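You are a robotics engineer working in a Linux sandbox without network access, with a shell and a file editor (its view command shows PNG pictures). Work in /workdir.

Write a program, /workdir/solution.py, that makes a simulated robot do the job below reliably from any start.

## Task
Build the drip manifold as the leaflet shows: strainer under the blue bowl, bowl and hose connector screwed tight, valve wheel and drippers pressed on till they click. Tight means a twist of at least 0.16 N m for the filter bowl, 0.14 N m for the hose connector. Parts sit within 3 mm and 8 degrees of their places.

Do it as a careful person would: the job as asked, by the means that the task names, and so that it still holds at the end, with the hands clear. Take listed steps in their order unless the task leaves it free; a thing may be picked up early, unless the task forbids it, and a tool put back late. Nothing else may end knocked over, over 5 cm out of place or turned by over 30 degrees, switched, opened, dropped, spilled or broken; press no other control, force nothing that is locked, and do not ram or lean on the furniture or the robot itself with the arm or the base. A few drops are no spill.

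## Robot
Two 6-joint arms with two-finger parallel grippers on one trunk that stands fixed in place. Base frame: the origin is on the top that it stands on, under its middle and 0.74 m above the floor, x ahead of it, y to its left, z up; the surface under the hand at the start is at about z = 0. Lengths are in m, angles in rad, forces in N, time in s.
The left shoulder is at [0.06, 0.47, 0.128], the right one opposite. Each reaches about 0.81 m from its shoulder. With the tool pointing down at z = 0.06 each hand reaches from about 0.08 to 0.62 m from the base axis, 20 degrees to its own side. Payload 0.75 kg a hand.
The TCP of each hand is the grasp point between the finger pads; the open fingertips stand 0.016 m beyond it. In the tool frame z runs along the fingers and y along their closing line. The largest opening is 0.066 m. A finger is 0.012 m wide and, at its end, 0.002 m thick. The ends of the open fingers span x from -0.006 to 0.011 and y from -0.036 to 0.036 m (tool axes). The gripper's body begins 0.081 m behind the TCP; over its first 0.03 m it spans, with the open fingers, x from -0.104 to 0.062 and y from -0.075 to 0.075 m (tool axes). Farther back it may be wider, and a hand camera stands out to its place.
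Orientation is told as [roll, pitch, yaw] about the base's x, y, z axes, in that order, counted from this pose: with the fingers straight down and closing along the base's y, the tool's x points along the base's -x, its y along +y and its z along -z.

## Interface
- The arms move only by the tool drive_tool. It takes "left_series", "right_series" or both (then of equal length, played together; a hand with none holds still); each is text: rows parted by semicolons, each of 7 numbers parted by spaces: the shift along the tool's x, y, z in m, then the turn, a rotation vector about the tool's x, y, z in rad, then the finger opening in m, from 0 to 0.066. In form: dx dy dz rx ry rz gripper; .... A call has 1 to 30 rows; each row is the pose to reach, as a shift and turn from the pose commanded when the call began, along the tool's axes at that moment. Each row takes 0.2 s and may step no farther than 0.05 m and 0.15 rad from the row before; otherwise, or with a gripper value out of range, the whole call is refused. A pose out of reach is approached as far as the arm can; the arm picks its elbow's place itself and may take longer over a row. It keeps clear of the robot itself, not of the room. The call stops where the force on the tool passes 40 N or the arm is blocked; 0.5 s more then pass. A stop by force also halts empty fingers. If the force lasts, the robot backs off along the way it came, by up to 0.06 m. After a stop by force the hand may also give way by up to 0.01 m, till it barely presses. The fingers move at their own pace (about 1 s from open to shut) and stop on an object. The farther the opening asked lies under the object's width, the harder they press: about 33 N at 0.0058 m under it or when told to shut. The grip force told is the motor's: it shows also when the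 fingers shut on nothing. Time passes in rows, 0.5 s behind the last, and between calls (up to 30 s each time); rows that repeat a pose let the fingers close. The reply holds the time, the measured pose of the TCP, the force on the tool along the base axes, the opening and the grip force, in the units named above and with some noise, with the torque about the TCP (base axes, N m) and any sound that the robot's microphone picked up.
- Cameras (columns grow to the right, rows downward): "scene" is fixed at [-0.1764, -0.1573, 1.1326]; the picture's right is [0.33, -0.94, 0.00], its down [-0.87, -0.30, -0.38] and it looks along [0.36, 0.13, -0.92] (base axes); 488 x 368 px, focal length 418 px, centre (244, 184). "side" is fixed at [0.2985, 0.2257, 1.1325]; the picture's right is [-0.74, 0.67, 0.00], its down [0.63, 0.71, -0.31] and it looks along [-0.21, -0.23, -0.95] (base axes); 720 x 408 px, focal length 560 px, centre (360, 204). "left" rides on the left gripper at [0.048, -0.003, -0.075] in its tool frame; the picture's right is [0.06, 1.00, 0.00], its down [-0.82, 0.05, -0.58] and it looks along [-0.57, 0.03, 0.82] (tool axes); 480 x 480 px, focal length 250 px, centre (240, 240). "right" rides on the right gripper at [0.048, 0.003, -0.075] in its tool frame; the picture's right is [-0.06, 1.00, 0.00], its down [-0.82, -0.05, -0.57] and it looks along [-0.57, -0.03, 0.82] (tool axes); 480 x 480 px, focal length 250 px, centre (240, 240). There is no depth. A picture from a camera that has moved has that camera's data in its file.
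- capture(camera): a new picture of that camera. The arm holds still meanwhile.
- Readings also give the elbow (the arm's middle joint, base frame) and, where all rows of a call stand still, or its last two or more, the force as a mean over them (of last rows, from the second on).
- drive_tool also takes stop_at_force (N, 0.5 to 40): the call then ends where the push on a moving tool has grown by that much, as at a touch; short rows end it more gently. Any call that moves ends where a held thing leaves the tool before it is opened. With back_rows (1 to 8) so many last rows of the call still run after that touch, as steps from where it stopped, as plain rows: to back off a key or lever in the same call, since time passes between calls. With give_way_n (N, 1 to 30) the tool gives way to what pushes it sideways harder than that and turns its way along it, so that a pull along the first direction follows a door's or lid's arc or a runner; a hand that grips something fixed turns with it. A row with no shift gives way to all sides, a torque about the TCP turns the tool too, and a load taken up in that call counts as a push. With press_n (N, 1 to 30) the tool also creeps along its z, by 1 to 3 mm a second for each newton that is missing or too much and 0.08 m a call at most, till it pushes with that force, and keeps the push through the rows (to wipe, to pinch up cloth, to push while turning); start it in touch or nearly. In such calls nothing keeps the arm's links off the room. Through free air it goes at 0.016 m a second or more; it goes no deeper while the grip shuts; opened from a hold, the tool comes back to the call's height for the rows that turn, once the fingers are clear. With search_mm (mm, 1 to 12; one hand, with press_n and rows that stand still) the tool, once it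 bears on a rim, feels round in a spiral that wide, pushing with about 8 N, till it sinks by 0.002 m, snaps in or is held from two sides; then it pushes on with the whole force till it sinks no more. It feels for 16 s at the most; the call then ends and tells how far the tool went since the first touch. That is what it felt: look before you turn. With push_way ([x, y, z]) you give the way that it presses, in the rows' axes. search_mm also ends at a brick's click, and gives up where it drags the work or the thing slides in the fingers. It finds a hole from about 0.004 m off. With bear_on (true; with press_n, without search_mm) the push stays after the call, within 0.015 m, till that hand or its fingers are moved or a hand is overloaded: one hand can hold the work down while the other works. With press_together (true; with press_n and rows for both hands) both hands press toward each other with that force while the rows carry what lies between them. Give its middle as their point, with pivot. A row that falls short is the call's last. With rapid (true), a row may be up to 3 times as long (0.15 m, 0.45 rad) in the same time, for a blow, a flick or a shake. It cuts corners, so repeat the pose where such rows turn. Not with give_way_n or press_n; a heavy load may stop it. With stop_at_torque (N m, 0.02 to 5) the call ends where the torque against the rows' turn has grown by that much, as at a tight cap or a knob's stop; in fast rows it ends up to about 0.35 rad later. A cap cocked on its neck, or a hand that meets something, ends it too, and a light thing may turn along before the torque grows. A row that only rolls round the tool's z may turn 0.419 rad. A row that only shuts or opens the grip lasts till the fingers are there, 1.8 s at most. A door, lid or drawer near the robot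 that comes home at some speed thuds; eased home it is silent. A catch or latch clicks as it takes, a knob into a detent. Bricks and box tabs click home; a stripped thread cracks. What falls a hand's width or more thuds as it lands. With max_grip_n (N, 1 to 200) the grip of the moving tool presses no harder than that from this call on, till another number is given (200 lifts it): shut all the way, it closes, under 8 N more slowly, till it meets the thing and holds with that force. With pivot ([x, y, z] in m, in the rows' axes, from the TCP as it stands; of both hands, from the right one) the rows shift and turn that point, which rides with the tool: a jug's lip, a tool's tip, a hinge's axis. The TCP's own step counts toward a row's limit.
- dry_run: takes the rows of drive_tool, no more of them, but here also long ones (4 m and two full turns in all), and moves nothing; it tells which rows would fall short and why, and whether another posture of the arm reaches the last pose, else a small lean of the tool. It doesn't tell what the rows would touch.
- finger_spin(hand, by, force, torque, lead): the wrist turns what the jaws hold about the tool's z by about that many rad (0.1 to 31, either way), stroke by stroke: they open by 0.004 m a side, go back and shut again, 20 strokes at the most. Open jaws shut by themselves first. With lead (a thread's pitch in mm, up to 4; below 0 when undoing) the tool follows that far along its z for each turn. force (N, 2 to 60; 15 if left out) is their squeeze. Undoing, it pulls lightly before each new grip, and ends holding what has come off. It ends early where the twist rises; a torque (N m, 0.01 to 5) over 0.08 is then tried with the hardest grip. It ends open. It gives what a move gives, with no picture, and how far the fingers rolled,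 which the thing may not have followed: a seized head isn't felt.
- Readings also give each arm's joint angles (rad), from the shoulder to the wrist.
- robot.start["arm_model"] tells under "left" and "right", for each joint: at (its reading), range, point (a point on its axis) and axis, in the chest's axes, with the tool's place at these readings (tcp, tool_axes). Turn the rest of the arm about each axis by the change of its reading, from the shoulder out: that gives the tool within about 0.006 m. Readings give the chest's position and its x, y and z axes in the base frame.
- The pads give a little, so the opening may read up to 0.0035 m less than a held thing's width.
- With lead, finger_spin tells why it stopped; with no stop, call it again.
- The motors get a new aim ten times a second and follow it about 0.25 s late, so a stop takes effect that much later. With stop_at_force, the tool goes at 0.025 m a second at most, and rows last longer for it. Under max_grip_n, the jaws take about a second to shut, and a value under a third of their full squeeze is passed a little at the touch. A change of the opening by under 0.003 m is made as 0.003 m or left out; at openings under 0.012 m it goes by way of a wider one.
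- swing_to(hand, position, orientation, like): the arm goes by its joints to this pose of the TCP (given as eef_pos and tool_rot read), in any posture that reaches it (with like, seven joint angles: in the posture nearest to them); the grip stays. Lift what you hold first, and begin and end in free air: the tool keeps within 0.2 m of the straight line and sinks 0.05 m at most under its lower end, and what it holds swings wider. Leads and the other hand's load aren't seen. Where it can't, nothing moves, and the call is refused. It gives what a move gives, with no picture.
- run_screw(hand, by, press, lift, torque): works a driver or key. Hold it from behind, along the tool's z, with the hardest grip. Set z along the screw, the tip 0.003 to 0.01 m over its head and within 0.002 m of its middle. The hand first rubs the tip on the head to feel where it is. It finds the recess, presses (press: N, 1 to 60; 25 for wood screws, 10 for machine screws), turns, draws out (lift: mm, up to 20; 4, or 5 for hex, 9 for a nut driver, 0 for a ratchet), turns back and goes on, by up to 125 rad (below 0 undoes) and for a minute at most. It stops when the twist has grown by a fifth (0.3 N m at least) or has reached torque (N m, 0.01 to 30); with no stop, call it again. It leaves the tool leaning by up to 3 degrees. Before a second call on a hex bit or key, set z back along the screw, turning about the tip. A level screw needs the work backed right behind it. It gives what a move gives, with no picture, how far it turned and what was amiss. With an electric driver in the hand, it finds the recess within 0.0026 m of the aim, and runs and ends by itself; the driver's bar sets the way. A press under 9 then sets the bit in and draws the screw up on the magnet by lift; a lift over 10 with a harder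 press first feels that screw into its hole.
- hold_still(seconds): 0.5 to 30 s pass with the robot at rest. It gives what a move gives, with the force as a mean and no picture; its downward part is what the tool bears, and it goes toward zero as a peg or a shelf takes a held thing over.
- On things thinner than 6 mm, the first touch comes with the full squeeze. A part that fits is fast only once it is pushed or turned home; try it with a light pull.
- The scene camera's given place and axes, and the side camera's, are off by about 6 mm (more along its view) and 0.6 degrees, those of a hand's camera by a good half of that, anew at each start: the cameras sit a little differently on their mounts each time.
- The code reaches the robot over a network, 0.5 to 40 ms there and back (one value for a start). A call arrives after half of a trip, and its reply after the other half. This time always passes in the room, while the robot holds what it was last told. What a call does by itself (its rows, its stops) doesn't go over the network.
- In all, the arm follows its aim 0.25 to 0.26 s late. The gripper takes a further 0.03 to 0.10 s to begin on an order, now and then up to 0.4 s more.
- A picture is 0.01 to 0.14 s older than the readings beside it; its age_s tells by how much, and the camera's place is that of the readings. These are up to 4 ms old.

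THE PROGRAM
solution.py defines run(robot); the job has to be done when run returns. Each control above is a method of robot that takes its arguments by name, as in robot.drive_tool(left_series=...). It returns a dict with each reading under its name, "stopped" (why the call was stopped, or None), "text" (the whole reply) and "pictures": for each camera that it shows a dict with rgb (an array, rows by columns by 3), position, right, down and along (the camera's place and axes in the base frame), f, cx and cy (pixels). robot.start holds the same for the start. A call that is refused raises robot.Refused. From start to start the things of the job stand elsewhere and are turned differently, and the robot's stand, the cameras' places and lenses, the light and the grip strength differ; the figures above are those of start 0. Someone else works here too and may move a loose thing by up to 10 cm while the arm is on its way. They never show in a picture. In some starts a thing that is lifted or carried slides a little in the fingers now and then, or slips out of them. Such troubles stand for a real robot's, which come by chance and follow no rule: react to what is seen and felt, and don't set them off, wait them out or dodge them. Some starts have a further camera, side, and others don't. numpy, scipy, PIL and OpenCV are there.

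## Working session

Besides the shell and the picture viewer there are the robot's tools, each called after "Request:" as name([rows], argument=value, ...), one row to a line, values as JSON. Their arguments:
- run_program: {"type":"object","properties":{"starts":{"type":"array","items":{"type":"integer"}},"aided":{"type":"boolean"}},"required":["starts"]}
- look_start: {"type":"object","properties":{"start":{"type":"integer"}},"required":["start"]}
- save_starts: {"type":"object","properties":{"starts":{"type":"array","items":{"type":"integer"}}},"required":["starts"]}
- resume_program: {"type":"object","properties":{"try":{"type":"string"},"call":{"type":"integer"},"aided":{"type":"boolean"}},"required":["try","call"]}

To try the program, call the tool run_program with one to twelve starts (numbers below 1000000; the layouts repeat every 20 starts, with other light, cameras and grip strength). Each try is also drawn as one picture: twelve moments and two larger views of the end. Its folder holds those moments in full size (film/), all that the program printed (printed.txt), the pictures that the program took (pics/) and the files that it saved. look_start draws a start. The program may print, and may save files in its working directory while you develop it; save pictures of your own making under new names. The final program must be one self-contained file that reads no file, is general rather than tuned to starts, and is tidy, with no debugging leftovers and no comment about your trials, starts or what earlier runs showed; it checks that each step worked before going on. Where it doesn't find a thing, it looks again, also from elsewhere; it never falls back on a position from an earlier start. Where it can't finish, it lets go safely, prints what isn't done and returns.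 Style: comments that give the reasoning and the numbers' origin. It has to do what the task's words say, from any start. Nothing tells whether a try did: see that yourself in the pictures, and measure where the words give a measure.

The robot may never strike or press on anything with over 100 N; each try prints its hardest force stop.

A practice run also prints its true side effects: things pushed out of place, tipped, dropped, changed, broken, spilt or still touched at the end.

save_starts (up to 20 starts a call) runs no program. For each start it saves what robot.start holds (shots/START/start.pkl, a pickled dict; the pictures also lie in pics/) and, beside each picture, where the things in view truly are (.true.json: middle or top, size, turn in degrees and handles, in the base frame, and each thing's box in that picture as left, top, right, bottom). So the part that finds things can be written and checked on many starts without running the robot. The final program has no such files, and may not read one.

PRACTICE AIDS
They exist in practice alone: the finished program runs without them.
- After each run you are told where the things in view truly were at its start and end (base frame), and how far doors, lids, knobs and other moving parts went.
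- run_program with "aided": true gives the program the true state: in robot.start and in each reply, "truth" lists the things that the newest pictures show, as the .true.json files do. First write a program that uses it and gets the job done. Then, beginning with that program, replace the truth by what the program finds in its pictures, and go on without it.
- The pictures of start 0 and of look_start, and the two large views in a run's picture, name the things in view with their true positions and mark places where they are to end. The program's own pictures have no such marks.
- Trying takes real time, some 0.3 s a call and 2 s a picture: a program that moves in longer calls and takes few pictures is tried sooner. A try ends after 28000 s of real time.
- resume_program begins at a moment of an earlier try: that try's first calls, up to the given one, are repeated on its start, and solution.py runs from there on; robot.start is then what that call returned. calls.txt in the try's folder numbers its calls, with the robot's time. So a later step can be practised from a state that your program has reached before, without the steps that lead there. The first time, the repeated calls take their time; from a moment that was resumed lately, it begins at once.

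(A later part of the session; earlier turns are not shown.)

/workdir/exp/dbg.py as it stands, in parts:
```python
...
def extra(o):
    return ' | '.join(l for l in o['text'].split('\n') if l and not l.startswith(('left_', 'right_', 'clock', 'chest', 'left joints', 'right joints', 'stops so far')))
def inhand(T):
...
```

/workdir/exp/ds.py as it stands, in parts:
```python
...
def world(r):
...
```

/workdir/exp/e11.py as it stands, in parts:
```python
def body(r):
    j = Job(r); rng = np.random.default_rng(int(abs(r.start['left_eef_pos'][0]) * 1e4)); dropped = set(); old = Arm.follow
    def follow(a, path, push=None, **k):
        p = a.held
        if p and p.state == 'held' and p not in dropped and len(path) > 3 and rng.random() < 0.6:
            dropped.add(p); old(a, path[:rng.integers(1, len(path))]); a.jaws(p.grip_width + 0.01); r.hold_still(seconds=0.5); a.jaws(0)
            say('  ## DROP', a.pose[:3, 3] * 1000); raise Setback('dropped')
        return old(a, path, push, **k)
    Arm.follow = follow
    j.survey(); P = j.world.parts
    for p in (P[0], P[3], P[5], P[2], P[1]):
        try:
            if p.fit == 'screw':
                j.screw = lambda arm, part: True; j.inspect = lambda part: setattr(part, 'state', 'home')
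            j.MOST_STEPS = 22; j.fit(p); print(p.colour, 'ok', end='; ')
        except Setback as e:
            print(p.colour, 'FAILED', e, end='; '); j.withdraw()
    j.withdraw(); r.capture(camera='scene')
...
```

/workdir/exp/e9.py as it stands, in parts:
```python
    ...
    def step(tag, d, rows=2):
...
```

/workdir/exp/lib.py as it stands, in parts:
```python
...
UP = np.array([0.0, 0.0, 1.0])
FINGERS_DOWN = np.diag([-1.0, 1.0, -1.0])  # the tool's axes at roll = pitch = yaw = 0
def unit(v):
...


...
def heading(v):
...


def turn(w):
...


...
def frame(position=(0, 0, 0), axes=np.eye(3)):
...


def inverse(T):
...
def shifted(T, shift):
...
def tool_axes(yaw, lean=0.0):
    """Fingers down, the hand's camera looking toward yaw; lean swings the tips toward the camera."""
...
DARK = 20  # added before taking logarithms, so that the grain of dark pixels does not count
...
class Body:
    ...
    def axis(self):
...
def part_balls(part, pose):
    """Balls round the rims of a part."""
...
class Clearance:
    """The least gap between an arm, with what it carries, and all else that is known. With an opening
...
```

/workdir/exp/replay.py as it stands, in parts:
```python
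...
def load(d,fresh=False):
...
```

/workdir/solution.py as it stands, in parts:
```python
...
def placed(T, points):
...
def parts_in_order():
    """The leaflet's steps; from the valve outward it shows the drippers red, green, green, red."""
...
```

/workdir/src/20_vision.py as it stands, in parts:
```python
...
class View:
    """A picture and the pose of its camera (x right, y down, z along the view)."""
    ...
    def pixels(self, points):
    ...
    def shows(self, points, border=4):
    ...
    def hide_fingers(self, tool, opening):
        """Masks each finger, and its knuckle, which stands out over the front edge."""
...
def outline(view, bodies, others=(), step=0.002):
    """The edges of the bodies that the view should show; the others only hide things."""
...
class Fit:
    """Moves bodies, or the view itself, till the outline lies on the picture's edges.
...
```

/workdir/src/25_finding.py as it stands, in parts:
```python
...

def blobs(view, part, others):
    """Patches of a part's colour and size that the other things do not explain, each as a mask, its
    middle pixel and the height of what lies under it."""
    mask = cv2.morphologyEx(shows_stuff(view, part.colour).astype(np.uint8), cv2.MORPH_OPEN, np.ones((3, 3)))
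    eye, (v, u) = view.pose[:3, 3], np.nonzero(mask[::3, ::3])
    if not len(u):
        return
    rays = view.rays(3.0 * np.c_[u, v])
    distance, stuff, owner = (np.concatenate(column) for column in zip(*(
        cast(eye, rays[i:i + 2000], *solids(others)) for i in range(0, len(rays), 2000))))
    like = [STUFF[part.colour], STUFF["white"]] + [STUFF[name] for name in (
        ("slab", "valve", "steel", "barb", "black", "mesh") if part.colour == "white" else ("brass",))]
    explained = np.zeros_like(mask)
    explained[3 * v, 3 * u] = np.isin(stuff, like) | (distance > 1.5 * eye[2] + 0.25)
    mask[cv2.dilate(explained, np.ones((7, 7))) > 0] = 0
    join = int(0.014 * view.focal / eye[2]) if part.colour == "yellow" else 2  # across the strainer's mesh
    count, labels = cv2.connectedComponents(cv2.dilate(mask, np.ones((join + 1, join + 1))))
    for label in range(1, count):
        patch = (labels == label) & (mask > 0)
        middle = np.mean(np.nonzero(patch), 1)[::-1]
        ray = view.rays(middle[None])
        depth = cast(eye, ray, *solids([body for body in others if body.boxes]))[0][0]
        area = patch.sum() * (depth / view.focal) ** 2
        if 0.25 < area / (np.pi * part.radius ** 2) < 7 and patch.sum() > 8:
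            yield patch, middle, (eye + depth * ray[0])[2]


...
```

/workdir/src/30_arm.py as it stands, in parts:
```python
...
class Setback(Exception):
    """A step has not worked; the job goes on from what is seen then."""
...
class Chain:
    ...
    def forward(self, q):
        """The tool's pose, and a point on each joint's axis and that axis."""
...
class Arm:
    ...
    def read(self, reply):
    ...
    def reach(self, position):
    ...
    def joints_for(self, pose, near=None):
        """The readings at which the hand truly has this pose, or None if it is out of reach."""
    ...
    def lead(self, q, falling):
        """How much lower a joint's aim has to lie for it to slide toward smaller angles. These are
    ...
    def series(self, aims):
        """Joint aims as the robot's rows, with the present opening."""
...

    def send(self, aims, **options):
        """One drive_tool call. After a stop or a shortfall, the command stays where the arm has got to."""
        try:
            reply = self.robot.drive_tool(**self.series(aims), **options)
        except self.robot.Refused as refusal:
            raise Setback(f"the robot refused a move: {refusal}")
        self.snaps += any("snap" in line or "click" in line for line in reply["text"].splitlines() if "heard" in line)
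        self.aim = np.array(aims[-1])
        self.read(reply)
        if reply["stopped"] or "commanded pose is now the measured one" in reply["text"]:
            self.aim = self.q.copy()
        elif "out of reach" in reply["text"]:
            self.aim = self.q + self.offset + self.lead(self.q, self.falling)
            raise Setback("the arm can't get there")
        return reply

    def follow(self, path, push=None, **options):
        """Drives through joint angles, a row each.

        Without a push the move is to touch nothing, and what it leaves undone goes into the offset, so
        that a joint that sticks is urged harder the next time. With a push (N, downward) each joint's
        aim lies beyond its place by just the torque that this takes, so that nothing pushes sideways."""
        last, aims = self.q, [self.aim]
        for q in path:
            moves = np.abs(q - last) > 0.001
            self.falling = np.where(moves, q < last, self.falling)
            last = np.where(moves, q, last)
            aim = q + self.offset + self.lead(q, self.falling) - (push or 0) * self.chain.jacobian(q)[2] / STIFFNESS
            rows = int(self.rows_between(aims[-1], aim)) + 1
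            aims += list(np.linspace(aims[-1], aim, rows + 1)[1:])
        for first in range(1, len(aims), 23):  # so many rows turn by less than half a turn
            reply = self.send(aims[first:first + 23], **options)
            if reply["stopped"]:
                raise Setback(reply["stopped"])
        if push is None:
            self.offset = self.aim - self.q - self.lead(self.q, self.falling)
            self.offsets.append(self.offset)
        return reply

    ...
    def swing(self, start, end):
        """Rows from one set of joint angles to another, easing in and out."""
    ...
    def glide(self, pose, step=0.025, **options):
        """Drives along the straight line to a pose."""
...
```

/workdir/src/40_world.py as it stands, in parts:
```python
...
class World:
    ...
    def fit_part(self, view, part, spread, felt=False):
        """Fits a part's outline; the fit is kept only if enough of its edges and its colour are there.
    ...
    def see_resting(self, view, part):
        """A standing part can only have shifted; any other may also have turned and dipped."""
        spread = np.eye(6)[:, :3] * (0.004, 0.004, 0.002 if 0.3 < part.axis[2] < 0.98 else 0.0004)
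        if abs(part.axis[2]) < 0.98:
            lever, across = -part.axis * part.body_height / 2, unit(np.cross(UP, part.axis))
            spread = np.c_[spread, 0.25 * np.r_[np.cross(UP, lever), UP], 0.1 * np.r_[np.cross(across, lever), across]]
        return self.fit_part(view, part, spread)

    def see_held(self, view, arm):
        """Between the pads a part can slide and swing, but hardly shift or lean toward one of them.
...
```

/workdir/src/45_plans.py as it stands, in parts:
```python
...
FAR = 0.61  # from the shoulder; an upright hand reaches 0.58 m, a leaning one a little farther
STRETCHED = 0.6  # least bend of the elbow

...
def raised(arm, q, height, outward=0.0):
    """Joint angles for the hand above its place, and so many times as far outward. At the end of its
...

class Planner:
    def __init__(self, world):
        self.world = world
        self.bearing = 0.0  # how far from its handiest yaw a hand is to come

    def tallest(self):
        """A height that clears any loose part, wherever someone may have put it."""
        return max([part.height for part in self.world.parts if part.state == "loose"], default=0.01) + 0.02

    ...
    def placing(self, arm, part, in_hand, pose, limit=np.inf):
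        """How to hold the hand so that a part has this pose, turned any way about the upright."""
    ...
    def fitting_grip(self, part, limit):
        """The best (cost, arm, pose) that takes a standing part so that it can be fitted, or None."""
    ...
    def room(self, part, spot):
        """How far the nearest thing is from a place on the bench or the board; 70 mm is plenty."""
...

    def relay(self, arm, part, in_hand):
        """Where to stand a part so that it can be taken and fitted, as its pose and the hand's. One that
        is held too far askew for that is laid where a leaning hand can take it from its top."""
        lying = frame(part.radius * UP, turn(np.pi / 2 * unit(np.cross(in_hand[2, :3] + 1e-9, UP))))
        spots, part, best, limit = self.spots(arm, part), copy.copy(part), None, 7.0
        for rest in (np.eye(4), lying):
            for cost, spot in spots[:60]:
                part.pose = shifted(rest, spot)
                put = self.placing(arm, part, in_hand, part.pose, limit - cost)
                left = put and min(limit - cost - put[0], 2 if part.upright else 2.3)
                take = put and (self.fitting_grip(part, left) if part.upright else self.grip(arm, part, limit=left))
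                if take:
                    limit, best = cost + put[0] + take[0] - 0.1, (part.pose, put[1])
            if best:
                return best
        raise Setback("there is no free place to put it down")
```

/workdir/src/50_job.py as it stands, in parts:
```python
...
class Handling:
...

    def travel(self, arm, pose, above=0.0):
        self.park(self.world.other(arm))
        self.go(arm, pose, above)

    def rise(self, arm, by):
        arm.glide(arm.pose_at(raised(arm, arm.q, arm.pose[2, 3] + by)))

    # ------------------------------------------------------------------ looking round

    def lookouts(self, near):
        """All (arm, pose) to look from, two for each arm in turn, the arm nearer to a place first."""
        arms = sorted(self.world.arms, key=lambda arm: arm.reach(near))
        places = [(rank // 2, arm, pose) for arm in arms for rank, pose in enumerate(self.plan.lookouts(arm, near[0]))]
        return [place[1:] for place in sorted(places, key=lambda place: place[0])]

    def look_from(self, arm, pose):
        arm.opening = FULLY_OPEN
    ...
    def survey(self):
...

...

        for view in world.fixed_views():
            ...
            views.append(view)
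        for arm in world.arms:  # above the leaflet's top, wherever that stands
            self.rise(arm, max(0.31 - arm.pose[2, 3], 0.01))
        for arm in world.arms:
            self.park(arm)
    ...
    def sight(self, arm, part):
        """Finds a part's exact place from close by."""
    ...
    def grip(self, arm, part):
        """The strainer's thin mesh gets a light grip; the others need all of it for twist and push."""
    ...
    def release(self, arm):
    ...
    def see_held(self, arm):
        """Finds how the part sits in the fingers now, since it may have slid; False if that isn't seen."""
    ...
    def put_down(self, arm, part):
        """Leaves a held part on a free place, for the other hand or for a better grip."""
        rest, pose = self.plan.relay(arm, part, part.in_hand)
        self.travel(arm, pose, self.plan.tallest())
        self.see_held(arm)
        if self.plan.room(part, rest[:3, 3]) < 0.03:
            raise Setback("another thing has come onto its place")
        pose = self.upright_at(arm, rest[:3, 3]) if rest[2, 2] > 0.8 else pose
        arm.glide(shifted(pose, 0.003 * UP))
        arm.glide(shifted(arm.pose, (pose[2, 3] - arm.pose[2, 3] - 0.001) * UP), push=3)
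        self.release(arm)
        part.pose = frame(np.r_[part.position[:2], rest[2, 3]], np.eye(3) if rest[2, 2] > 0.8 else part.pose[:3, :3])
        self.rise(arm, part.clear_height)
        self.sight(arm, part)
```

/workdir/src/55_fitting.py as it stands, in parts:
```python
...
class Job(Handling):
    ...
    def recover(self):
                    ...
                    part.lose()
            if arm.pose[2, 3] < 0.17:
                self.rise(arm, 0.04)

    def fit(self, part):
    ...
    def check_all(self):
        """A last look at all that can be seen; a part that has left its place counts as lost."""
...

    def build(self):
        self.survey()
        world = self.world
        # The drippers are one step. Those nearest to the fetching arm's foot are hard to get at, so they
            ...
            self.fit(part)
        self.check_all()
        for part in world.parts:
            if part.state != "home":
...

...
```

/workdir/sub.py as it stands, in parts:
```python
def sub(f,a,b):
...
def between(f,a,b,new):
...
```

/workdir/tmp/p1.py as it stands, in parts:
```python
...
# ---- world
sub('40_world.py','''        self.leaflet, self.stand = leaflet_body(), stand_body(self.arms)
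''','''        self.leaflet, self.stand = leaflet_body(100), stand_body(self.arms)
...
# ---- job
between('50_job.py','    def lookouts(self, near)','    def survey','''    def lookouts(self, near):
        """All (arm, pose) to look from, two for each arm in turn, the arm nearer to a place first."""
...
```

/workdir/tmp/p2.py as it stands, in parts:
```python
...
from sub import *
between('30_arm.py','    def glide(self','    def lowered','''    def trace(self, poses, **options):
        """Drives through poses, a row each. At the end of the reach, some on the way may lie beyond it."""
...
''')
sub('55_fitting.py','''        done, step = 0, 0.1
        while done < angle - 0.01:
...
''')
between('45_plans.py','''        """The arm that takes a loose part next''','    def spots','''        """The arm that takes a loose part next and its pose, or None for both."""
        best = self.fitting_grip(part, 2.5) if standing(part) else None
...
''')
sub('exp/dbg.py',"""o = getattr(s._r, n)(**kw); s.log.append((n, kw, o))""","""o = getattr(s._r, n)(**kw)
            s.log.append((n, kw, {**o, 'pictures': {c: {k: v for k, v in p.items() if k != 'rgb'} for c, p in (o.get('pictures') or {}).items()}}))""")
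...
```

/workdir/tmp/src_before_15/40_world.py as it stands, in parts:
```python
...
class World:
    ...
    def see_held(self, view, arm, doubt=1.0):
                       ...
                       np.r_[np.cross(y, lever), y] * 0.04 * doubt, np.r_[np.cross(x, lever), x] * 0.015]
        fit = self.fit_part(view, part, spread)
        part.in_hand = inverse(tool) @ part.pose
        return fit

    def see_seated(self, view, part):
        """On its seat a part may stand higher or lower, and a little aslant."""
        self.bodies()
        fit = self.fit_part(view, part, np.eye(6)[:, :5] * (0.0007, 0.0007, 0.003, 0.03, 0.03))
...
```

```bash
cd /workdir && grep "DROP\|SETBACK\|gripped" runs/023_start317/log.txt | cut -c1-120 | uniq -f1 -c | head -40; grep "held white" runs/023_start317/log.txt | sed -n 1,2p; sed -n 1,139p src/10_shapes.py
```

```text
      1   19   gripped foot [ 1.3  0.  54.4] axis [0. 0.]
      1   24   ## DROP [188.4 232.2 136.9]
      1   24   ** SETBACK dropped
      1   36   gripped foot [ 1.   0.  54.7] axis [0.2 0. ]
      1   59   gripped foot [ 1.3  0.  55.2] axis [-0.2 -0. ]
      1   87   gripped foot [ 4. -0. 23.] axis [-16.7  -0. ]
      1   92   ## DROP [ 92.3 132.9 107.5]
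      1   92   ** SETBACK dropped
      1  111   gripped foot [ 0.6  0.  20.5] axis [-0.1 -0. ]
      1  135   gripped foot [ 2.   0.  21.8] axis [-0.2 -0. ]
      8  157   ** SETBACK it has missed its seat
      1  333   gripped foot [-0.2  0.  18.9] axis [8.2 0. ]
      1  338   ## DROP [ 94.7 238.4  90. ]
      1  338   ** SETBACK dropped
      1  346   ** SETBACK it does not lie as it seemed
      1  356   gripped foot [-3.1  0.  20.5] axis [45.4  0. ]
     17  357   ** SETBACK there is no free place to put it down
      1  387   gripped foot [ 2.1  0.  21.4] axis [-0.3 -0. ]
      1  393   ## DROP [164.8  13.  165.5]
      1  393   ** SETBACK dropped
      1  414   gripped foot [-5.7  0.   9.9] axis [57.3  0. ]
     18  415   ** SETBACK there is no free place to put it down
      1  447   gripped foot [-12.9   0.   52.9] axis [17.1  0. ]
      1  455   ## DROP [93.  64.  88.6]
      1  455   ** SETBACK dropped
      1  470   gripped foot [-0.  -0.  55.5] axis [0.3 0. ]
 115   held white ok=0 34 0.52 foot [ 0.6  0.  20.5] axis [-0.1  0. ] | seat foot [-199.1  -73.1   17.3] axis [-0.5 -0.2] [([0.091, 0.078, 0.095], 180, 178.0, [0.086, 0.104])]
 139   held white ok=1 50 0.82 foot [ 2.1  0.1 21.7] axis [-0.2 -0. ] | seat foot [-0.  -1.9 78.5] axis [ 0.4 -0.1] [([0.151, -0.126, 0.156], 180, 159.0, [0.147, 0.165])]


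# ----------------------------------------------------------------------------------------------
# Shapes, as stacks of cones and a few boxes. The sizes (mm) were measured by fitting these
# outlines to close pictures of the things from many sides.
# ----------------------------------------------------------------------------------------------

# Typical colours. Only their ratios are used, so the light and a camera's cast drop out.
COLOURS = dict(bench=(120, 155, 195), slab=(165, 165, 160), black=(48, 50, 56), valve=(140, 150, 163),
               brass=(175, 145, 45), barb=(130, 140, 155), steel=(200, 203, 208), wood=(230, 200, 140),
               yellow=(215, 175, 40), mesh=(115, 115, 125), blue=(35, 85, 190), orange=(220, 110, 35),
               white=(225, 225, 225), red=(190, 35, 35), green=(35, 140, 65))
STUFF = {name: i for i, name in enumerate(COLOURS)}
DARK = 20  # added before taking logarithms, so that the grain of dark pixels does not count
LOG_COLOURS = np.log(np.array(list(COLOURS.values()), float) + DARK)


def lathe(stuff, outline, origin=(0, 0, 0), axis=UP):
    """Cones (origin, axis, z0, r0, z1, r1, stuff) through an outline of (height, radius) in mm."""
    return [np.r_[np.multiply(origin, MM), axis, np.multiply([*a, *b], MM), STUFF[stuff]]
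            for a, b in zip(outline, outline[1:]) if b[0] > a[0]]


def box(stuff, middle, half):
    return np.multiply(middle, MM), np.multiply(half, MM), STUFF[stuff]


class Body:
    def __init__(self, name, cones=(), boxes=(), rest=np.eye(4)):
        self.name = name
        self.cones = np.reshape(cones, (-1, 11))
        self.boxes = list(boxes)
        self.rest = rest  # its pose when it stands at the origin
        self.pose = None

    @property
    def position(self):
        return self.pose[:3, 3]

    @property
    def axis(self):
        return self.pose[:3, 2]


# Places along the manifold (mm from the slab's middle, toward the drippers).
INLET, FILTER, VALVE, BARBS = -155.1, -90.4, -22.6, (32.1, 72.1, 112.1, 152.1)
SLAB_TOP, BOARD_TOP = 29.6, 9.0


def manifold_body():
    on_pipe, along = (0, 0, 45.7), (1, 0, 0)
    cones = lathe("black", [(INLET, 11.9), (167, 11.9), (169, 9.9)], on_pipe, along)
    boxes = [box("slab", (0, 0, SLAB_TOP / 2), (178.7, 48.9, SLAB_TOP / 2))]
    for clamp in (-126.3, 92.1):
        cones += lathe("steel", [(clamp - 5, 13.7), (clamp + 5, 13.7)], on_pipe, along)
        boxes.append(box("steel", (clamp, 0, SLAB_TOP + 0.5), (5, 32, 0.5)))
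    for barb in BARBS:
        cones += lathe("black", [(45.7, 7.5), (62.6, 7.5)], (barb, 0, 0))
        cones += lathe("barb", [(62.6, 3), (70.8, 3), (71.8, 2.3)], (barb, 0, 0))
    cones += lathe("valve", [(SLAB_TOP, 15.8), (63.7, 15.8), (67.5, 6)], (VALVE, 0, 0))
    cones += lathe("brass", [(67.5, 3.8), (76.2, 3.8), (77.2, 3)], (VALVE, 0, 0))
    cones += lathe("black", [(SLAB_TOP, 21.5), (40, 22.7), (66.9, 22.7), (66.9, 16.9), (78.5, 16.9),
                             (80, 15.4)], (FILTER, 0, 0))
    cones += lathe("black", [(SLAB_TOP, 14.6), (67, 14.6), (67, 12), (77, 12), (78.5, 10.5)], (INLET, 0, 0))
    return Body("manifold", cones, boxes)


def board_body():
    return Body("board", boxes=[box("wood", (0, 0, BOARD_TOP / 2), (129.2, 84.5, BOARD_TOP / 2))])


def leaflet_body(thickness):
    """The sheet leans back by 30 degrees; a thickness of 100 mm takes in the prop behind it."""
    return Body("leaflet", boxes=[box("white", (0, 153, -thickness / 2), (210, 153, thickness / 2))],
                rest=frame((0, -0.0965, 0), turn((np.pi / 3, 0, 0))))


class Part(Body):
    """A round part. Its origin is the middle of its open foot, and z is its axis."""

    def __init__(self, name, colour, cones, grip, seat, rim, fit, tight=None):
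        super().__init__(name, cones)
        self.colour = colour
        self.fit, self.tight = fit, tight  # "stand", "screw" (till so many N m) or "press"
        self.height = self.cones[:, 8].max()
        self.radius = self.cones[:, [7, 9]].max()
        self.body_height = self.cones[self.cones[:, 9] > 0.8 * self.radius, 8].max()  # without a nozzle
        self.grip_height, self.grip_width = np.multiply(grip, MM)  # where the pads take it
        self.seat = np.multiply([seat[0], 0, seat[1]], MM)  # its foot when home, on the manifold
        self.rim = rim * MM  # height of the top of what it goes onto
        self.depth = self.rim - self.seat[2]
        self.clear_height = self.height - self.grip_height + 0.035  # lifts the fingertips 30 mm over it
        self.state = "loose"  # then "held", "started" (on its seat, but not yet fast) and "home"
        self.in_hand = self.on_manifold = None  # its pose in what carries it
        self.gripped = None  # its pose in the hand when it was last known for sure
        self.last_seen = None  # where it was when it went missing
        self.starts = self.misses = 0  # how often it has been set onto its seat, and has not gone on
        self.turned, self.twists = 0.0, []  # how far the hand has turned it, and what it felt
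        self.fast = False  # its snap has been heard, or its twist felt

    @property
    def middle(self):
        return placed(self.pose, self.height / 2 * UP)

    @property
    def upright(self):
        return self.axis[2] > 0.98

    def lose(self):
        self.last_seen = self.position
        self.state, self.pose, self.on_manifold = "loose", None, None


def parts_in_order():
    """The leaflet's steps; from the valve outward it shows the drippers red, green, green, red."""
    strainer = (lathe("yellow", [(0, 10.9), (12.4, 10.9)]) + lathe("mesh", [(12.4, 10.9), (24.3, 10.9)])
                + lathe("yellow", [(24.3, 10.9), (30.3, 10.9)]) + lathe("mesh", [(30.3, 10.9), (42.2, 10.9)])
                + lathe("yellow", [(42.2, 10.9), (54.7, 10.9), (56, 9.6)]))
    bowl = lathe("blue", [(0, 22.1), (17, 22.2), (17, 21.2), (57.9, 21.4), (64, 18.1)])
    connector = lathe("orange", [(0, 16.5), (15.8, 16.5), (21, 8.4), (28, 8.4), (28, 7.9), (39.6, 7.9),
                                 (42, 6.7)])
    wheel = lathe("white", [(0, 15.6), (15.2, 15.7), (18, 13.5)])
    dripper = [(0, 9), (5.6, 9.8), (12.1, 9.9), (15, 8.6), (15, 3), (22, 3.1), (25, 2.3)]
    parts = [Part("strainer", "yellow", strainer, (44, 22), (FILTER, 68), 80, "stand"),
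             Part("filter bowl", "blue", bowl, (45, 43), (FILTER, 67), 80, "screw", 0.16),
             Part("hose connector", "orange", connector, (10, 33), (INLET, 68.5), 78.5, "screw", 0.14),
             Part("valve wheel", "white", wheel, (10, 31), (VALVE, 68), 77.2, "press")]
    for barb, colour in zip(BARBS, ("red", "green", "green", "red")):
        parts.append(Part(colour + " dripper", colour, lathe(colour, dripper), (9, 19.5), (barb, 64), 71.8, "press"))
    return parts


# Corners of a finger's outline in the tool frame, y counted from its pad: along the front edge to
# the tip, across the tip, and back along the rear edge. Triangulated in the hand cameras' pictures.
FINGER = MM * np.array([(19.0, 24.9, -35.7), (8.96, 2.52, 14.77), (11.4, 0.16, 16.35), (-1.08, -0.05, 16.0),
                        (-12.94, 3.25, -16.76), (-25.3, 6.71, -50.8)])
PINCH = MM * np.array([1, 0, 11])  # the point between the pads that is put on a part's axis
TIPS = MM * np.array([5, 0, 16])  # the middle between the fingertips
FULLY_OPEN = 0.066
```

```bash
cd /workdir && cat exp/replay.py | head -60; cat sub.py; python3 - <<'E'
import cv2, numpy as np, pickle, glob
tiles=[]
for run,ids in (('023_start300',(116,118,136,142,144,158)),('023_start317',None)):
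    R=pickle.load(open(f'runs/{run}/rec.pkl','rb'))
    pics=sorted(p for p in glob.glob(f'runs/{run}/pics/*.png'))
    if ids is None: ids=[r['i'] for r in R if 80<r['i']<145][:14:2][:6]
    for r in R:
        if r['i'] in ids:
            im=cv2.imread(f'runs/{run}/d{r["i"]:04d}.jpg')
            tiles.append(cv2.resize(im[300:700,280:680],(260,260)))
    print(len(pics),pics[:6])
while len(tiles)%6: tiles.append(0*tiles[0])
cv2.imwrite('view/wheel_ud.png',np.vstack([np.hstack(tiles[i:i+6]) for i in range(0,len(tiles),6)]))
E
grep -h "held yellow" runs/023_*/log.txt runs/018_*/log.txt | sed 's/.*\], \([0-9]*\), .*/\1/' | sort -n | uniq -c | tr '\n' ';' | cut -c1-400
```

```text
import sys,os,pickle,types,glob,cv2
class End(BaseException): pass
class Fake:
    class Refused(Exception): pass
    def __init__(s,d,upto=None):
        s.log=pickle.load(open(d+'/log.pkl','rb')); s.start=s.log[0][2]; s.i=0; s.upto=upto or len(s.log)-1; s.d=d
        s.dry=pickle.load(open(d+'/dry.pkl','rb')) if os.path.exists(d+'/dry.pkl') else []
        files=[f for f in sorted(glob.glob(d+'/pics/*.png')) if not os.path.basename(f).startswith('000_')]
        s.files=dict(zip([i for i,l in enumerate(s.log) if l[0]=='capture'],files))
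    def reply(s,i):
        m,k,o=s.log[i]
        if m=='capture':
            import gc; gc.collect(); c=k['camera']; assert s.files[i].endswith(c+'.png')
            o={**o,'pictures':{c:{**o['pictures'][c],'rgb':cv2.imread(s.files[i])[...,::-1].copy()}}}
        return o
    def __getattr__(s,n):
        def f(**kw):
            if n=='dry_run': return dict(text=s.dry.pop(0) if s.dry else '')
            if s.i>=s.upto: raise End()
            s.i+=1
            assert s.log[s.i][0]==n,(s.i,s.log[s.i][0],n)
            return s.reply(s.i)
        return f
def load(d,fresh=False):
    src=open('/workdir/solution.py' if fresh else d+'/solution.py').read()
    M=types.ModuleType('m'); exec(compile(src,'sol','exec'),M.__dict__); return M
def folder(d): return '/workdir/runs/'+[x for x in sorted(os.listdir('/workdir/runs')) if x.startswith(d) or x.endswith('start'+d)][-1]
def replay(d,upto=None,fresh=False,prep=None):
    d=folder(d)
    M=load(d,fresh); r=Fake(d,upto)
    if prep: prep(M,r)
    j=M.Job(r)
    try: j.build()
    except End: pass
    except M.Setback as e: print('setback',e)
    return M,j,r
def sub(f,a,b):
    f='/workdir/src/'+f if '/' not in f else f
    s=open(f).read(); assert s.count(a)==1,(f,a,s.count(a)); open(f,'w').write(s.replace(a,b))
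def between(f,a,b,new):
    f='/workdir/src/'+f if '/' not in f else f
    s=open(f).read(); i=s.index(a); j=s.index(b,i+1) if b else len(s); open(f,'w').write(s[:i]+new+s[j:])
94 ['runs/023_start300/pics/000_left.png', 'runs/023_start300/pics/000_right.png', 'runs/023_start300/pics/000_scene.png', 'runs/023_start300/pics/000_side.png', 'runs/023_start300/pics/001_scene.png', 'runs/023_start300/pics/002_side.png']
88 ['runs/023_start317/pics/000_left.png', 'runs/023_start317/pics/000_right.png', 'runs/023_start317/pics/000_scene.png', 'runs/023_start317/pics/000_side.png', 'runs/023_start317/pics/001_scene.png', 'runs/023_start317/pics/002_side.png']
     15 0;     26 1;      1 2;      1 5;      3 8;      1 9;      1 177;      1 178;     11 179;
```

View /workdir/view/wheel_ud.png

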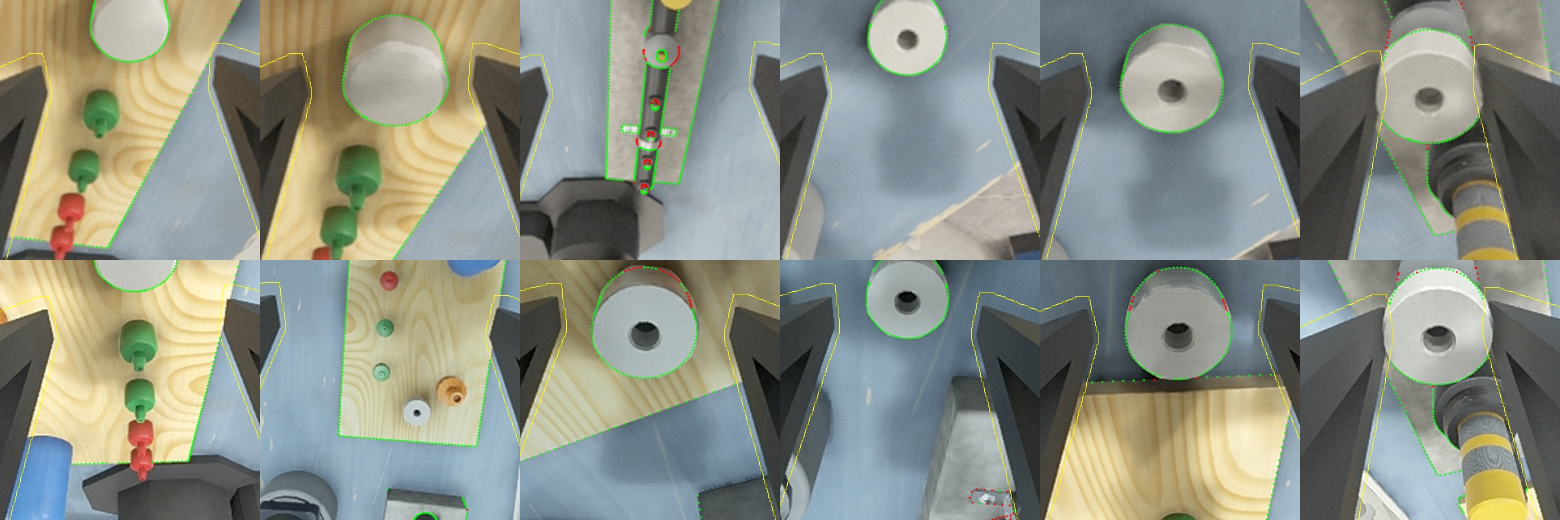

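```bash
cd /workdir && cp tmp/solution_final_022.py solution.py && cat > exp/ends.py <<'E'
# collects close pictures of strainer/wheel/bowl with the pose believed then and the true tilt
import sys, glob, pickle, cv2, numpy as np, os
sys.path.insert(0,'/workdir')
out=[]
for d in sorted(glob.glob('/workdir/runs/018_*')+glob.glob('/workdir/runs/02[013-9]_*')+glob.glob('/workdir/runs/03*')):
    if not os.path.exists(d+'/rec.pkl'): continue
    R=pickle.load(open(d+'/rec.pkl','rb'))
    files=[f for f in sorted(glob.glob(d+'/pics/*.png')) if not os.path.basename(f).startswith('000_')]
    for r,nx in zip(R,R[1:]):
        for k,name in ((0,'strainer'),(1,'filter bowl'),(3,'valve wheel')):
            st,pose,ih,g,held=r['parts'][k]
            t=[t for t in r['truth'] or [] if t['name']==name]
            if st=='loose' and pose is not None and t and r['n']<len(files) and np.linalg.norm(pose[:3,3]-r['pose'][:3,3])<0.22 and np.linalg.norm(pose[:2,3]-r['tool'][:2,3])<0.045:
                out.append(dict(d=os.path.basename(d),i=r['i'],k=k,file=files[r['n']],rec={a:b for a,b in r.items() if a!='truth'},tilt=t[0]['tilt'],centre=t[0]['centre'],yaw=t[0]['yaw']))
pickle.dump(out,open('/workdir/tmp/ends.pkl','wb'))
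import collections; print(collections.Counter((o['k'],int(round(o['tilt']/90))) for o in out))
E
python3 exp/ends.py; python3 - <<'E'
import pickle, cv2, numpy as np, sys
sys.path.insert(0,'/workdir'); import solution as S
O=pickle.load(open('tmp/ends.pkl','rb')); P=S.parts_in_order()
sel=[o for o in O if o['k']==0 and o['tilt']<10][::25][:4]+[o for o in O if o['k']==0 and o['tilt']>150][:6]+[o for o in O if o['k']==0 and 30<o['tilt']<150][:8]+[o for o in O if o['k']==1 and o['tilt']>30][::2][:6]
T=[]
for o in sel:
    im=cv2.imread(o['file']); v=S.View({**o['rec']['pic'],'rgb':im[...,::-1].copy()}); v.pose=o['rec']['pose']
    u,w=v.pixels(S.placed(o['rec']['parts'][o['k']][1],P[o['k']].height/2*S.UP)); t=cv2.resize(cv2.getRectSubPix(im,(190,190),(float(u),float(w))),(190,190))
    cv2.putText(t,f"{o['d'][:3]}/{o['d'][9:]} {o['i']} t{o['tilt']}",(2,14),0,0.45,(0,0,255),1); T.append(t)
while len(T)%8: T.append(0*T[0])
cv2.imwrite('view/ends.png',np.vstack([np.hstack(T[i:i+8]) for i in range(0,len(T),8)]))
E
sed -n 1,110p src/20_vision.py
```

```text
Counter({(1, 0): 176, (0, 0): 151, (3, 0): 101, (3, 1): 10, (3, 2): 7, (0, 2): 6, (1, 1): 4})


# ----------------------------------------------------------------------------------------------
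# Vision: predict the outlines of known shapes in a picture, and move the shapes (or the camera)
# till the outlines lie on the picture's edges.
# ----------------------------------------------------------------------------------------------

class View:
    """A picture and the pose of its camera (x right, y down, z along the view)."""

    def __init__(self, picture):
        self.rgb = picture["rgb"]
        self.focal = picture["f"]
        self.centre = np.array([picture["cx"], picture["cy"]]) - 0.5  # pixels count from their middles
        axes = np.stack([picture["right"], picture["down"], picture["along"]], 1)
        self.pose = frame(picture["position"], Rotation.from_matrix(axes).as_matrix())
        self.smooth = cv2.GaussianBlur(self.rgb.astype(np.float32), (0, 0), 0.6)
        self.hidden = np.zeros(self.rgb.shape[:2], np.uint8)
        self.located = False  # whether its pose has been corrected by the things that it shows
        self.bench_tones = []  # as other pictures of this camera have shown it
        self.slope_cache, self.tones, self.masks = {}, None, {}  # worked out when first needed

    def local(self, points):
        return (points - self.pose[:3, 3]) @ self.pose[:3, :3]

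    def pixels(self, points):
        p = self.local(points)
        return self.centre + self.focal * p[..., :2] / np.maximum(p[..., 2:], 1e-3)

    def rays(self, pixels):
        flat = (pixels - self.centre) / self.focal
        return unit(np.concatenate([flat, np.ones_like(flat[..., :1])], -1) @ self.pose[:3, :3].T)

    def on_level(self, pixels, height):
        rays = self.rays(pixels)
        return self.pose[:3, 3] + rays * (height - self.pose[2, 3]) / np.minimum(rays[..., 2:], -1e-3)

    def shows(self, points, border=4):
        uv = self.pixels(points)
        size = np.array(self.rgb.shape[1::-1])
        inside = (self.local(points)[..., 2] > 0.02) & ((uv > border) & (uv < size - 1 - border)).all(-1)
        index = np.clip(uv.round().astype(int), 0, size - 1)
        return inside & (self.hidden[index[..., 1], index[..., 0]] == 0)

    def flow(self, points, pivot):
        """Pixels that the points move for each unit of a twist about the pivot: n x 2 x 6."""
        p = self.local(points)
        R = self.pose[:3, :3]
        shift = self.focal / p[:, 2, None, None] * (R.T[:2] - (p[:, :2] / p[:, 2:])[..., None] * R[:, 2])
        return np.concatenate([shift, np.cross((points - pivot)[:, None], shift)], 2)

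    def slopes(self, blur):
        """Gradients of the log colours, scaled so that a step edge gives its own height."""
        if blur not in self.slope_cache:
            log = cv2.GaussianBlur(np.log(self.smooth + DARK), (0, 0), blur)
            both = np.concatenate([np.gradient(log, axis=1), np.gradient(log, axis=0)], 2)
            self.slope_cache[blur] = both * (2.5 * blur + 1) * (self.hidden[..., None] == 0)
        return self.slope_cache[blur]

    def hide_fingers(self, tool, opening):
        """Masks each finger, and its knuckle, which stands out over the front edge."""
        front, tip, heel = FINGER[0], FINGER[2], FINGER[5]
        knuckle = MM * np.array([(21.8, 5, -38), (21.8, 31, -38)])
        beyond = [(0, 0.1, -0.06), (-0.04, 0.006, -0.07)]
        for side in (1, -1):
            for outline in ([front, tip + (0, 0.0015, 0), tip, FINGER[3], heel, beyond[1], beyond[0]],
                            [*knuckle, beyond[0], beyond[1]]):
                corners = (np.array(outline) + (0, opening / 2, 0)) * (1, side, 1)
                cv2.fillPoly(self.hidden, [self.pixels(placed(tool, corners)).round().astype(np.int32)], 1)
        self.hidden = cv2.dilate(self.hidden, np.ones((7, 7), np.uint8))


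def solids(bodies):
    """The bodies' cones and boxes in the base frame, each with the index of its body."""
    cones, boxes = [np.zeros((0, 12))], []
    for i, body in enumerate(bodies):
        c, R = body.cones, body.pose[:3, :3]
        cones.append(np.c_[placed(body.pose, c[:, :3]), c[:, 3:6] @ R.T, c[:, 6:], np.full(len(c), i)])
        boxes += [(R, placed(body.pose, middle), half, stuff, i) for middle, half, stuff in body.boxes]
    return np.vstack(cones), boxes


def cast(eye, rays, cones, boxes):
    """Distance, stuff and body of what each ray meets first; the bench is body -1."""
    miss = 99.0
    hits = [np.where(rays[:, 2] < -1e-3, eye[2] / np.maximum(-rays[:, 2], 1e-3), miss - 1)[:, None]]
    with np.errstate(all="ignore"):
        offset, axis = eye - cones[:, :3], cones[:, 3:6]
        z0, r0, z1, r1 = cones[:, 6:10].T
        eye_z, ray_z = (offset * axis).sum(1), rays @ axis.T
        # Squared distance from the axis along the ray: a t^2 + 2 b t + c.
        a, b, c = 1 - ray_z ** 2, rays @ offset.T - eye_z * ray_z, (offset ** 2).sum(1) - eye_z ** 2
        taper = (r1 - r0) / (z1 - z0)
        eye_r = r0 + taper * (eye_z - z0)
        a2, b2 = a - (taper * ray_z) ** 2, b - eye_r * taper * ray_z
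        t = (-b2 - np.sqrt(b2 ** 2 - a2 * (c - eye_r ** 2))) / a2
        z = eye_z + t * ray_z
        nearest = np.where((z >= z0) & (z <= z1) & (t > 0), t, miss)
        for z, r in ((z0, r0), (z1, r1)):
            t = (z - eye_z) / ray_z
            nearest = np.where((t > 0) & (t < nearest) & ((a * t + 2 * b) * t + c <= r * r), t, nearest)
        hits.append(nearest)
        for R, middle, half, _, _ in boxes:
            start, way = (eye - middle) @ R, rays @ R
            t1, t2 = (-half - start) / way, (half - start) / way
            enter, leave = np.minimum(t1, t2).max(1), np.maximum(t1, t2).min(1)
            hits.append(np.where((enter < leave) & (enter > 0), enter, miss)[:, None])
    hits = np.hstack(hits)
    first = hits.argmin(1)
    stuff = np.r_[STUFF["bench"], cones[:, 10], [b[3] for b in boxes]].astype(int)
```

View /workdir/view/ends.png

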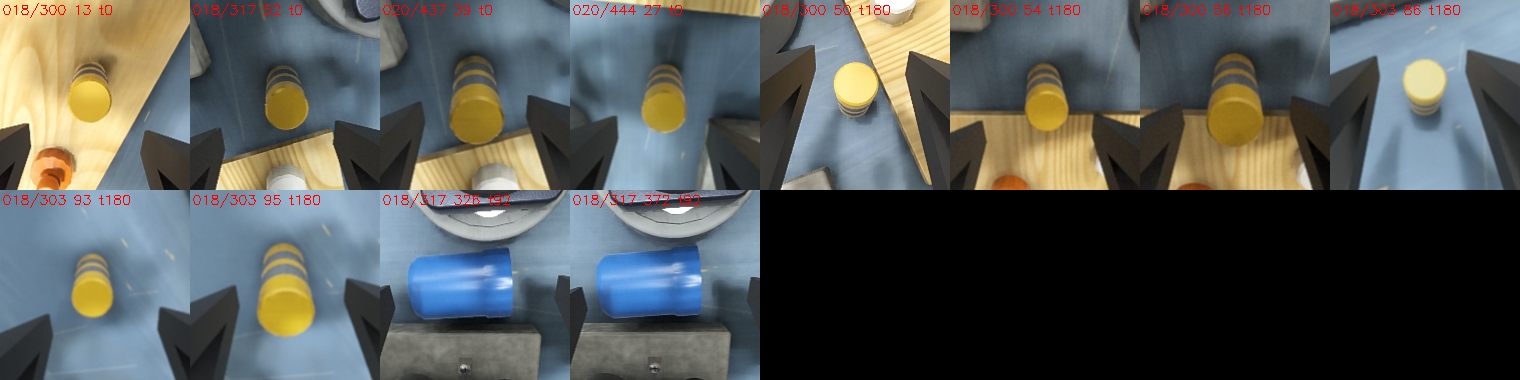

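```bash
cd /workdir && cp -r src tmp/src_022 && python3 - <<'E'
from sub import *
between('30_arm.py','    def send(self','    def follow(','''    def command(self, control, aim, **arguments):
        """One call that moves. After a stop or a shortfall, the command stays where the arm has got to."""
        try:
            reply = control(**arguments)
        except self.robot.Refused as refusal:
            raise Setback(f"the robot refused a move: {refusal}")
        self.snaps += any("snap" in line or "click" in line for line in reply["text"].splitlines() if "heard" in line)
        self.aim = np.array(aim)
        self.read(reply)
        if reply["stopped"] or "commanded pose is now the measured one" in reply["text"]:
            self.aim = self.q.copy()
        elif "out of reach" in reply["text"]:
            self.aim = self.q + self.offset + self.lead(self.q, self.falling)
            raise Setback("the arm can't get there")
        return reply

    def send(self, aims, **options):
        return self.command(self.robot.drive_tool, aims[-1], **self.series(aims), **options)

    def bend(self, q):
        """Goes to joint angles by the robot's own swing. Rows tell only the hand's pose, which leaves
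        it open which way a straight elbow bends."""
        self.falling = 1.0 * (q < self.q)
        aim = q + self.offset + self.lead(q, self.falling)
        tool = self.chain.forward(aim)[0]
        self.command(self.robot.swing_to, aim, hand=self.side, like=np.insert(aim, 2, 0).tolist(),
                     position=tool[:3, 3].tolist(),
                     orientation=Rotation.from_matrix(tool[:3, :3] @ FINGERS_DOWN).as_euler("xyz").tolist())
        if np.abs(self.q - q).max() > 0.1:
            raise Setback("the arm has not bent")

''')
sub('50_job.py','''    # ------------------------------------------------------------------ looking round
''','''    def draw_up(self, arm):
        """Lifts a hand above the leaflet's top, wherever that stands. An outstretched arm is drawn in too."""
        lift, place = max(0.31 - arm.pose[2, 3], 0.01), arm.pose[:3, 3]
        if arm.q[2] > STRETCHED:
            return self.rise(arm, lift)
        inward = (arm.chain.shoulder - place) * (1, 1, 0) * (1 - 0.4 / arm.reach(place))
        goal = arm.joints_for(frame(place + inward + lift * UP, tool_axes(heading(arm.pose[:3, 1]) - np.pi / 2)))
        if goal is None:
            raise Setback("the arm can't be drawn in")
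        arm.bend(goal)

    # ------------------------------------------------------------------ looking round
''')
sub('50_job.py','''        for arm in world.arms:  # above the leaflet's top, wherever that stands
            self.rise(arm, max(0.31 - arm.pose[2, 3], 0.01))
''','''        for arm in world.arms:
            self.draw_up(arm)
''')
between('50_job.py','        rest, pose = self.plan.relay(',None,'''        rest, pose = self.plan.relay(arm, part, part.in_hand)
        let_go = pose @ part.in_hand
        self.travel(arm, pose, self.plan.tallest())
        self.see_held(arm)
        if self.plan.room(part, rest[:3, 3]) < 0.03:
            raise Setback("another thing has come onto its place")
        pose = let_go @ inverse(part.in_hand)
        arm.glide(shifted(pose, 0.003 * UP))
        arm.glide(shifted(arm.pose, (pose[2, 3] - arm.pose[2, 3] - 0.001) * UP), push=3)
        self.release(arm)
        part.pose = shifted(rest, (part.position - let_go[:3, 3]) * (1, 1, 0))
        self.rise(arm, part.clear_height)
        self.sight(arm, part)
''')
between('45_plans.py','    def relay(',None,'''    def relay(self, arm, part, in_hand):
        """Where to stand a part so that it can be taken and fitted, as its pose and the hand's. One that
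        is held too far askew for that is laid where a leaning hand can take it from its top."""
        spots, part, best, limit = self.spots(arm, part), copy.copy(part), None, 7.0
        for rest, let_go in ways_to_leave(part, in_hand):
            for cost, spot in spots[:60]:
                part.pose = shifted(rest, spot)
                put = self.placing(arm, part, in_hand, shifted(let_go, spot), limit - cost)
                left = put and min(limit - cost - put[0], 2 if part.upright else 2.3)
                take = put and (self.fitting_grip(part, left) if part.upright else self.grip(arm, part, limit=left))
                if take:
                    limit, best = cost + put[0] + take[0] - 0.1, (put[1] @ in_hand @ inverse(let_go) @ rest, put[1])
            if best:
                return best
        raise Setback("there is no free place to put it down")
''')
sub('45_plans.py','''class Planner:''','''def ways_to_leave(part, in_hand):
    """Pairs of a pose at rest and the pose in which the part is let go: standing, then lying. To spare
    the hand some lean, it may be let go on an edge, 0.6 of the way to where it would topple."""
    def tilted(angle):
        axes = turn(angle * unit(np.cross(UP, in_hand[2, :3] + 1e-9)))
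        balls = part_balls(part, frame(axes=axes))
        return frame((balls[:, 3] - balls[:, 2]).max() * UP, axes)

    topple = np.arctan2(part.radius, part.height / 2)
    return [(tilted(rest), tilted(rest + share * margin))
            for rest, margin in ((0, topple), (np.pi / 2, min(np.pi / 2 - topple, 0.5))) for share in (0, 0.6)]


class Planner:''')
sub('55_fitting.py','''            if arm.pose[2, 3] < 0.17:
                self.rise(arm, 0.04)
''','''            gap, height = Clearance(self.world, arm), arm.pose[2, 3]
            if height < 0.17 and gap(raised(arm, arm.q, height + 0.04)) > min(gap(arm.q), 0) - 0.002:
                self.rise(arm, 0.04)
            if arm.q[2] < STRETCHED - 0.2:
                self.draw_up(arm)
''')
sub('55_fitting.py','''    def build(self):
        self.survey()
''','''    def persist(self, step):
        """Gives a step that only looks three tries."""
        for _ in range(2):
            with contextlib.suppress(Setback):
                return step()
        step()

    def build(self):
        self.persist(self.survey)
''')
sub('55_fitting.py','        self.check_all()\n','        self.persist(self.check_all)\n')
sub('45_plans.py','STRETCHED = 0.6  # least bend of the elbow','STRETCHED = 0.6  # least reading of the elbow, which is straight at 0.2')
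sub('25_finding.py','''def blobs(view''','''def hole_contrast(view, part):
    """How much darker the middle of a part's nearer end is than the face round it, as a logarithm, and
    whether that end is taken for its top. None if it is hidden or seen too flat."""
    top = (view.pose[:3, 3] - part.middle) @ part.axis > 0
    end, angle = top * part.height * UP, np.arange(12) * np.pi / 6
    ring = np.c_[np.cos(angle), np.sin(angle), 0 * angle]
    points = placed(part.pose, end + np.stack([0.0025 * ring, 0.008 * ring]))
    if abs(unit(view.pose[:3, 3] - placed(part.pose, end)) @ part.axis) < 0.35 or not view.shows(points).all():
        return None, top
    u, v = view.pixels(points).round().astype(int).transpose(2, 0, 1)
    middle, face = np.log(view.smooth[v, u].mean(-1) + DARK)
    return np.percentile(face, 25) - np.percentile(middle, 25), top


def blobs(view''')
E
./build.sh; python3 - <<'E'
import pickle, cv2, numpy as np, sys
sys.path.insert(0,'/workdir'); import solution as S
O=pickle.load(open('tmp/ends.pkl','rb')); P=S.parts_in_order()
up=[]
for o in O:
    if o['k']!=3: continue
    im=cv2.imread(o['file']); v=S.View({**o['rec']['pic'],'rgb':im[...,::-1].copy()}); v.pose=o['rec']['pose']; v.hide_fingers(o['rec']['tool'],o['rec']['width'])
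    p=P[3]; p.pose=o['rec']['parts'][3][1]
    S.Fit(v,[p],np.eye(6)[:,:3]*(0.004,0.004,0.0004),lambda: S.outline(v,[p],[],0.0012))
    c,top=S.hole_contrast(v,p)
    if o['tilt']>20: print(o['d'],o['i'],o['tilt'],round(p.axis[2],2),c and round(c,2),top)
    else: up.append(c)
print(sum(c is None for c in up), np.sort([c for c in up if c is not None]).round(2)[[0,1,-5,-4,-3,-2,-1]])
E
```

```text
2150 solution.py
018_start300 409 83 -0.03 0.06 False
018_start300 485 83 1.0 -0.01 True
018_start300 512 83 0.02 -0.18 True
018_start300 580 83 1.0 -0.14 True
018_start303 164 83 1.0 -0.07 True
018_start303 185 83 1.0 -0.04 True
018_start303 196 83 1.0 -0.05 True
018_start303 198 83 1.0 None True
023_start300 329 180 1.0 1.2 True
023_start310 127 83 0.02 None False
023_start310 129 83 0.14 None True
023_start317 103 180 1.0 1.65 True
023_start317 105 180 1.0 1.22 True
023_start317 120 180 1.0 1.46 True
023_start317 126 180 1.0 1.4 True
023_start317 128 180 1.0 0.89 True
023_start317 319 180 1.0 1.3 True
1 [-0.59 -0.22  0.04  0.05  0.05  0.06  0.07]
```

```bash
cd /workdir && python3 - <<'E'
from sub import *
between('25_finding.py','def hole_contrast(','def blobs(','''def ends_swapped(view, part):
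    """Whether a close view of a part's end shows a dark hole where its top should be, or none in its foot.
    Beside the face round it, a hole is darker by 0.9 or more (as a logarithm), a shadow by 0.1 at most."""
    top = (view.pose[:3, 3] - part.middle) @ part.axis > 0
    end, angle = top * part.height * UP, np.arange(12) * np.pi / 6
    ring = np.c_[np.cos(angle), np.sin(angle), 0 * angle]
    points = placed(part.pose, end + np.stack([0.0025 * ring, 0.008 * ring]))
    sight = view.pose[:3, 3] - placed(part.pose, end)
    if np.linalg.norm(sight) > 0.22 or abs(unit(sight) @ part.axis) < 0.35 or not view.shows(points).all():
        return False
    u, v = view.pixels(points).round().astype(int).transpose(2, 0, 1)
    middle, face = np.percentile(np.log(view.smooth[v, u].mean(-1) + DARK), 25, axis=1)
    return face - middle > 0.4 if top else face - middle < 0.1


''')
sub('40_world.py','''        return self.fit_part(view, part, spread)

    def see_held''','''        fit = self.fit_part(view, part, spread)
        if fit.accepted and part.colour == "white" and ends_swapped(view, part):  # the wheel's outline can't tell
            part.pose = part.pose @ frame(part.height * UP, turn((np.pi, 0, 0)))
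            fit = self.fit_part(view, part, spread)
        return fit

    def see_held''')
sub('exp/e11.py','j.survey(); P','j.persist(j.survey); P')
sub('exp/e11.py','j.MOST_STEPS = 22','j.MOST_STEPS = 28')
sub('exp/dbg.py',"'stops so far')","'stops so far', 'hardest press')")
E
./build.sh exp/dbg.py exp/e11.py
```

```text
2275 solution.py
```

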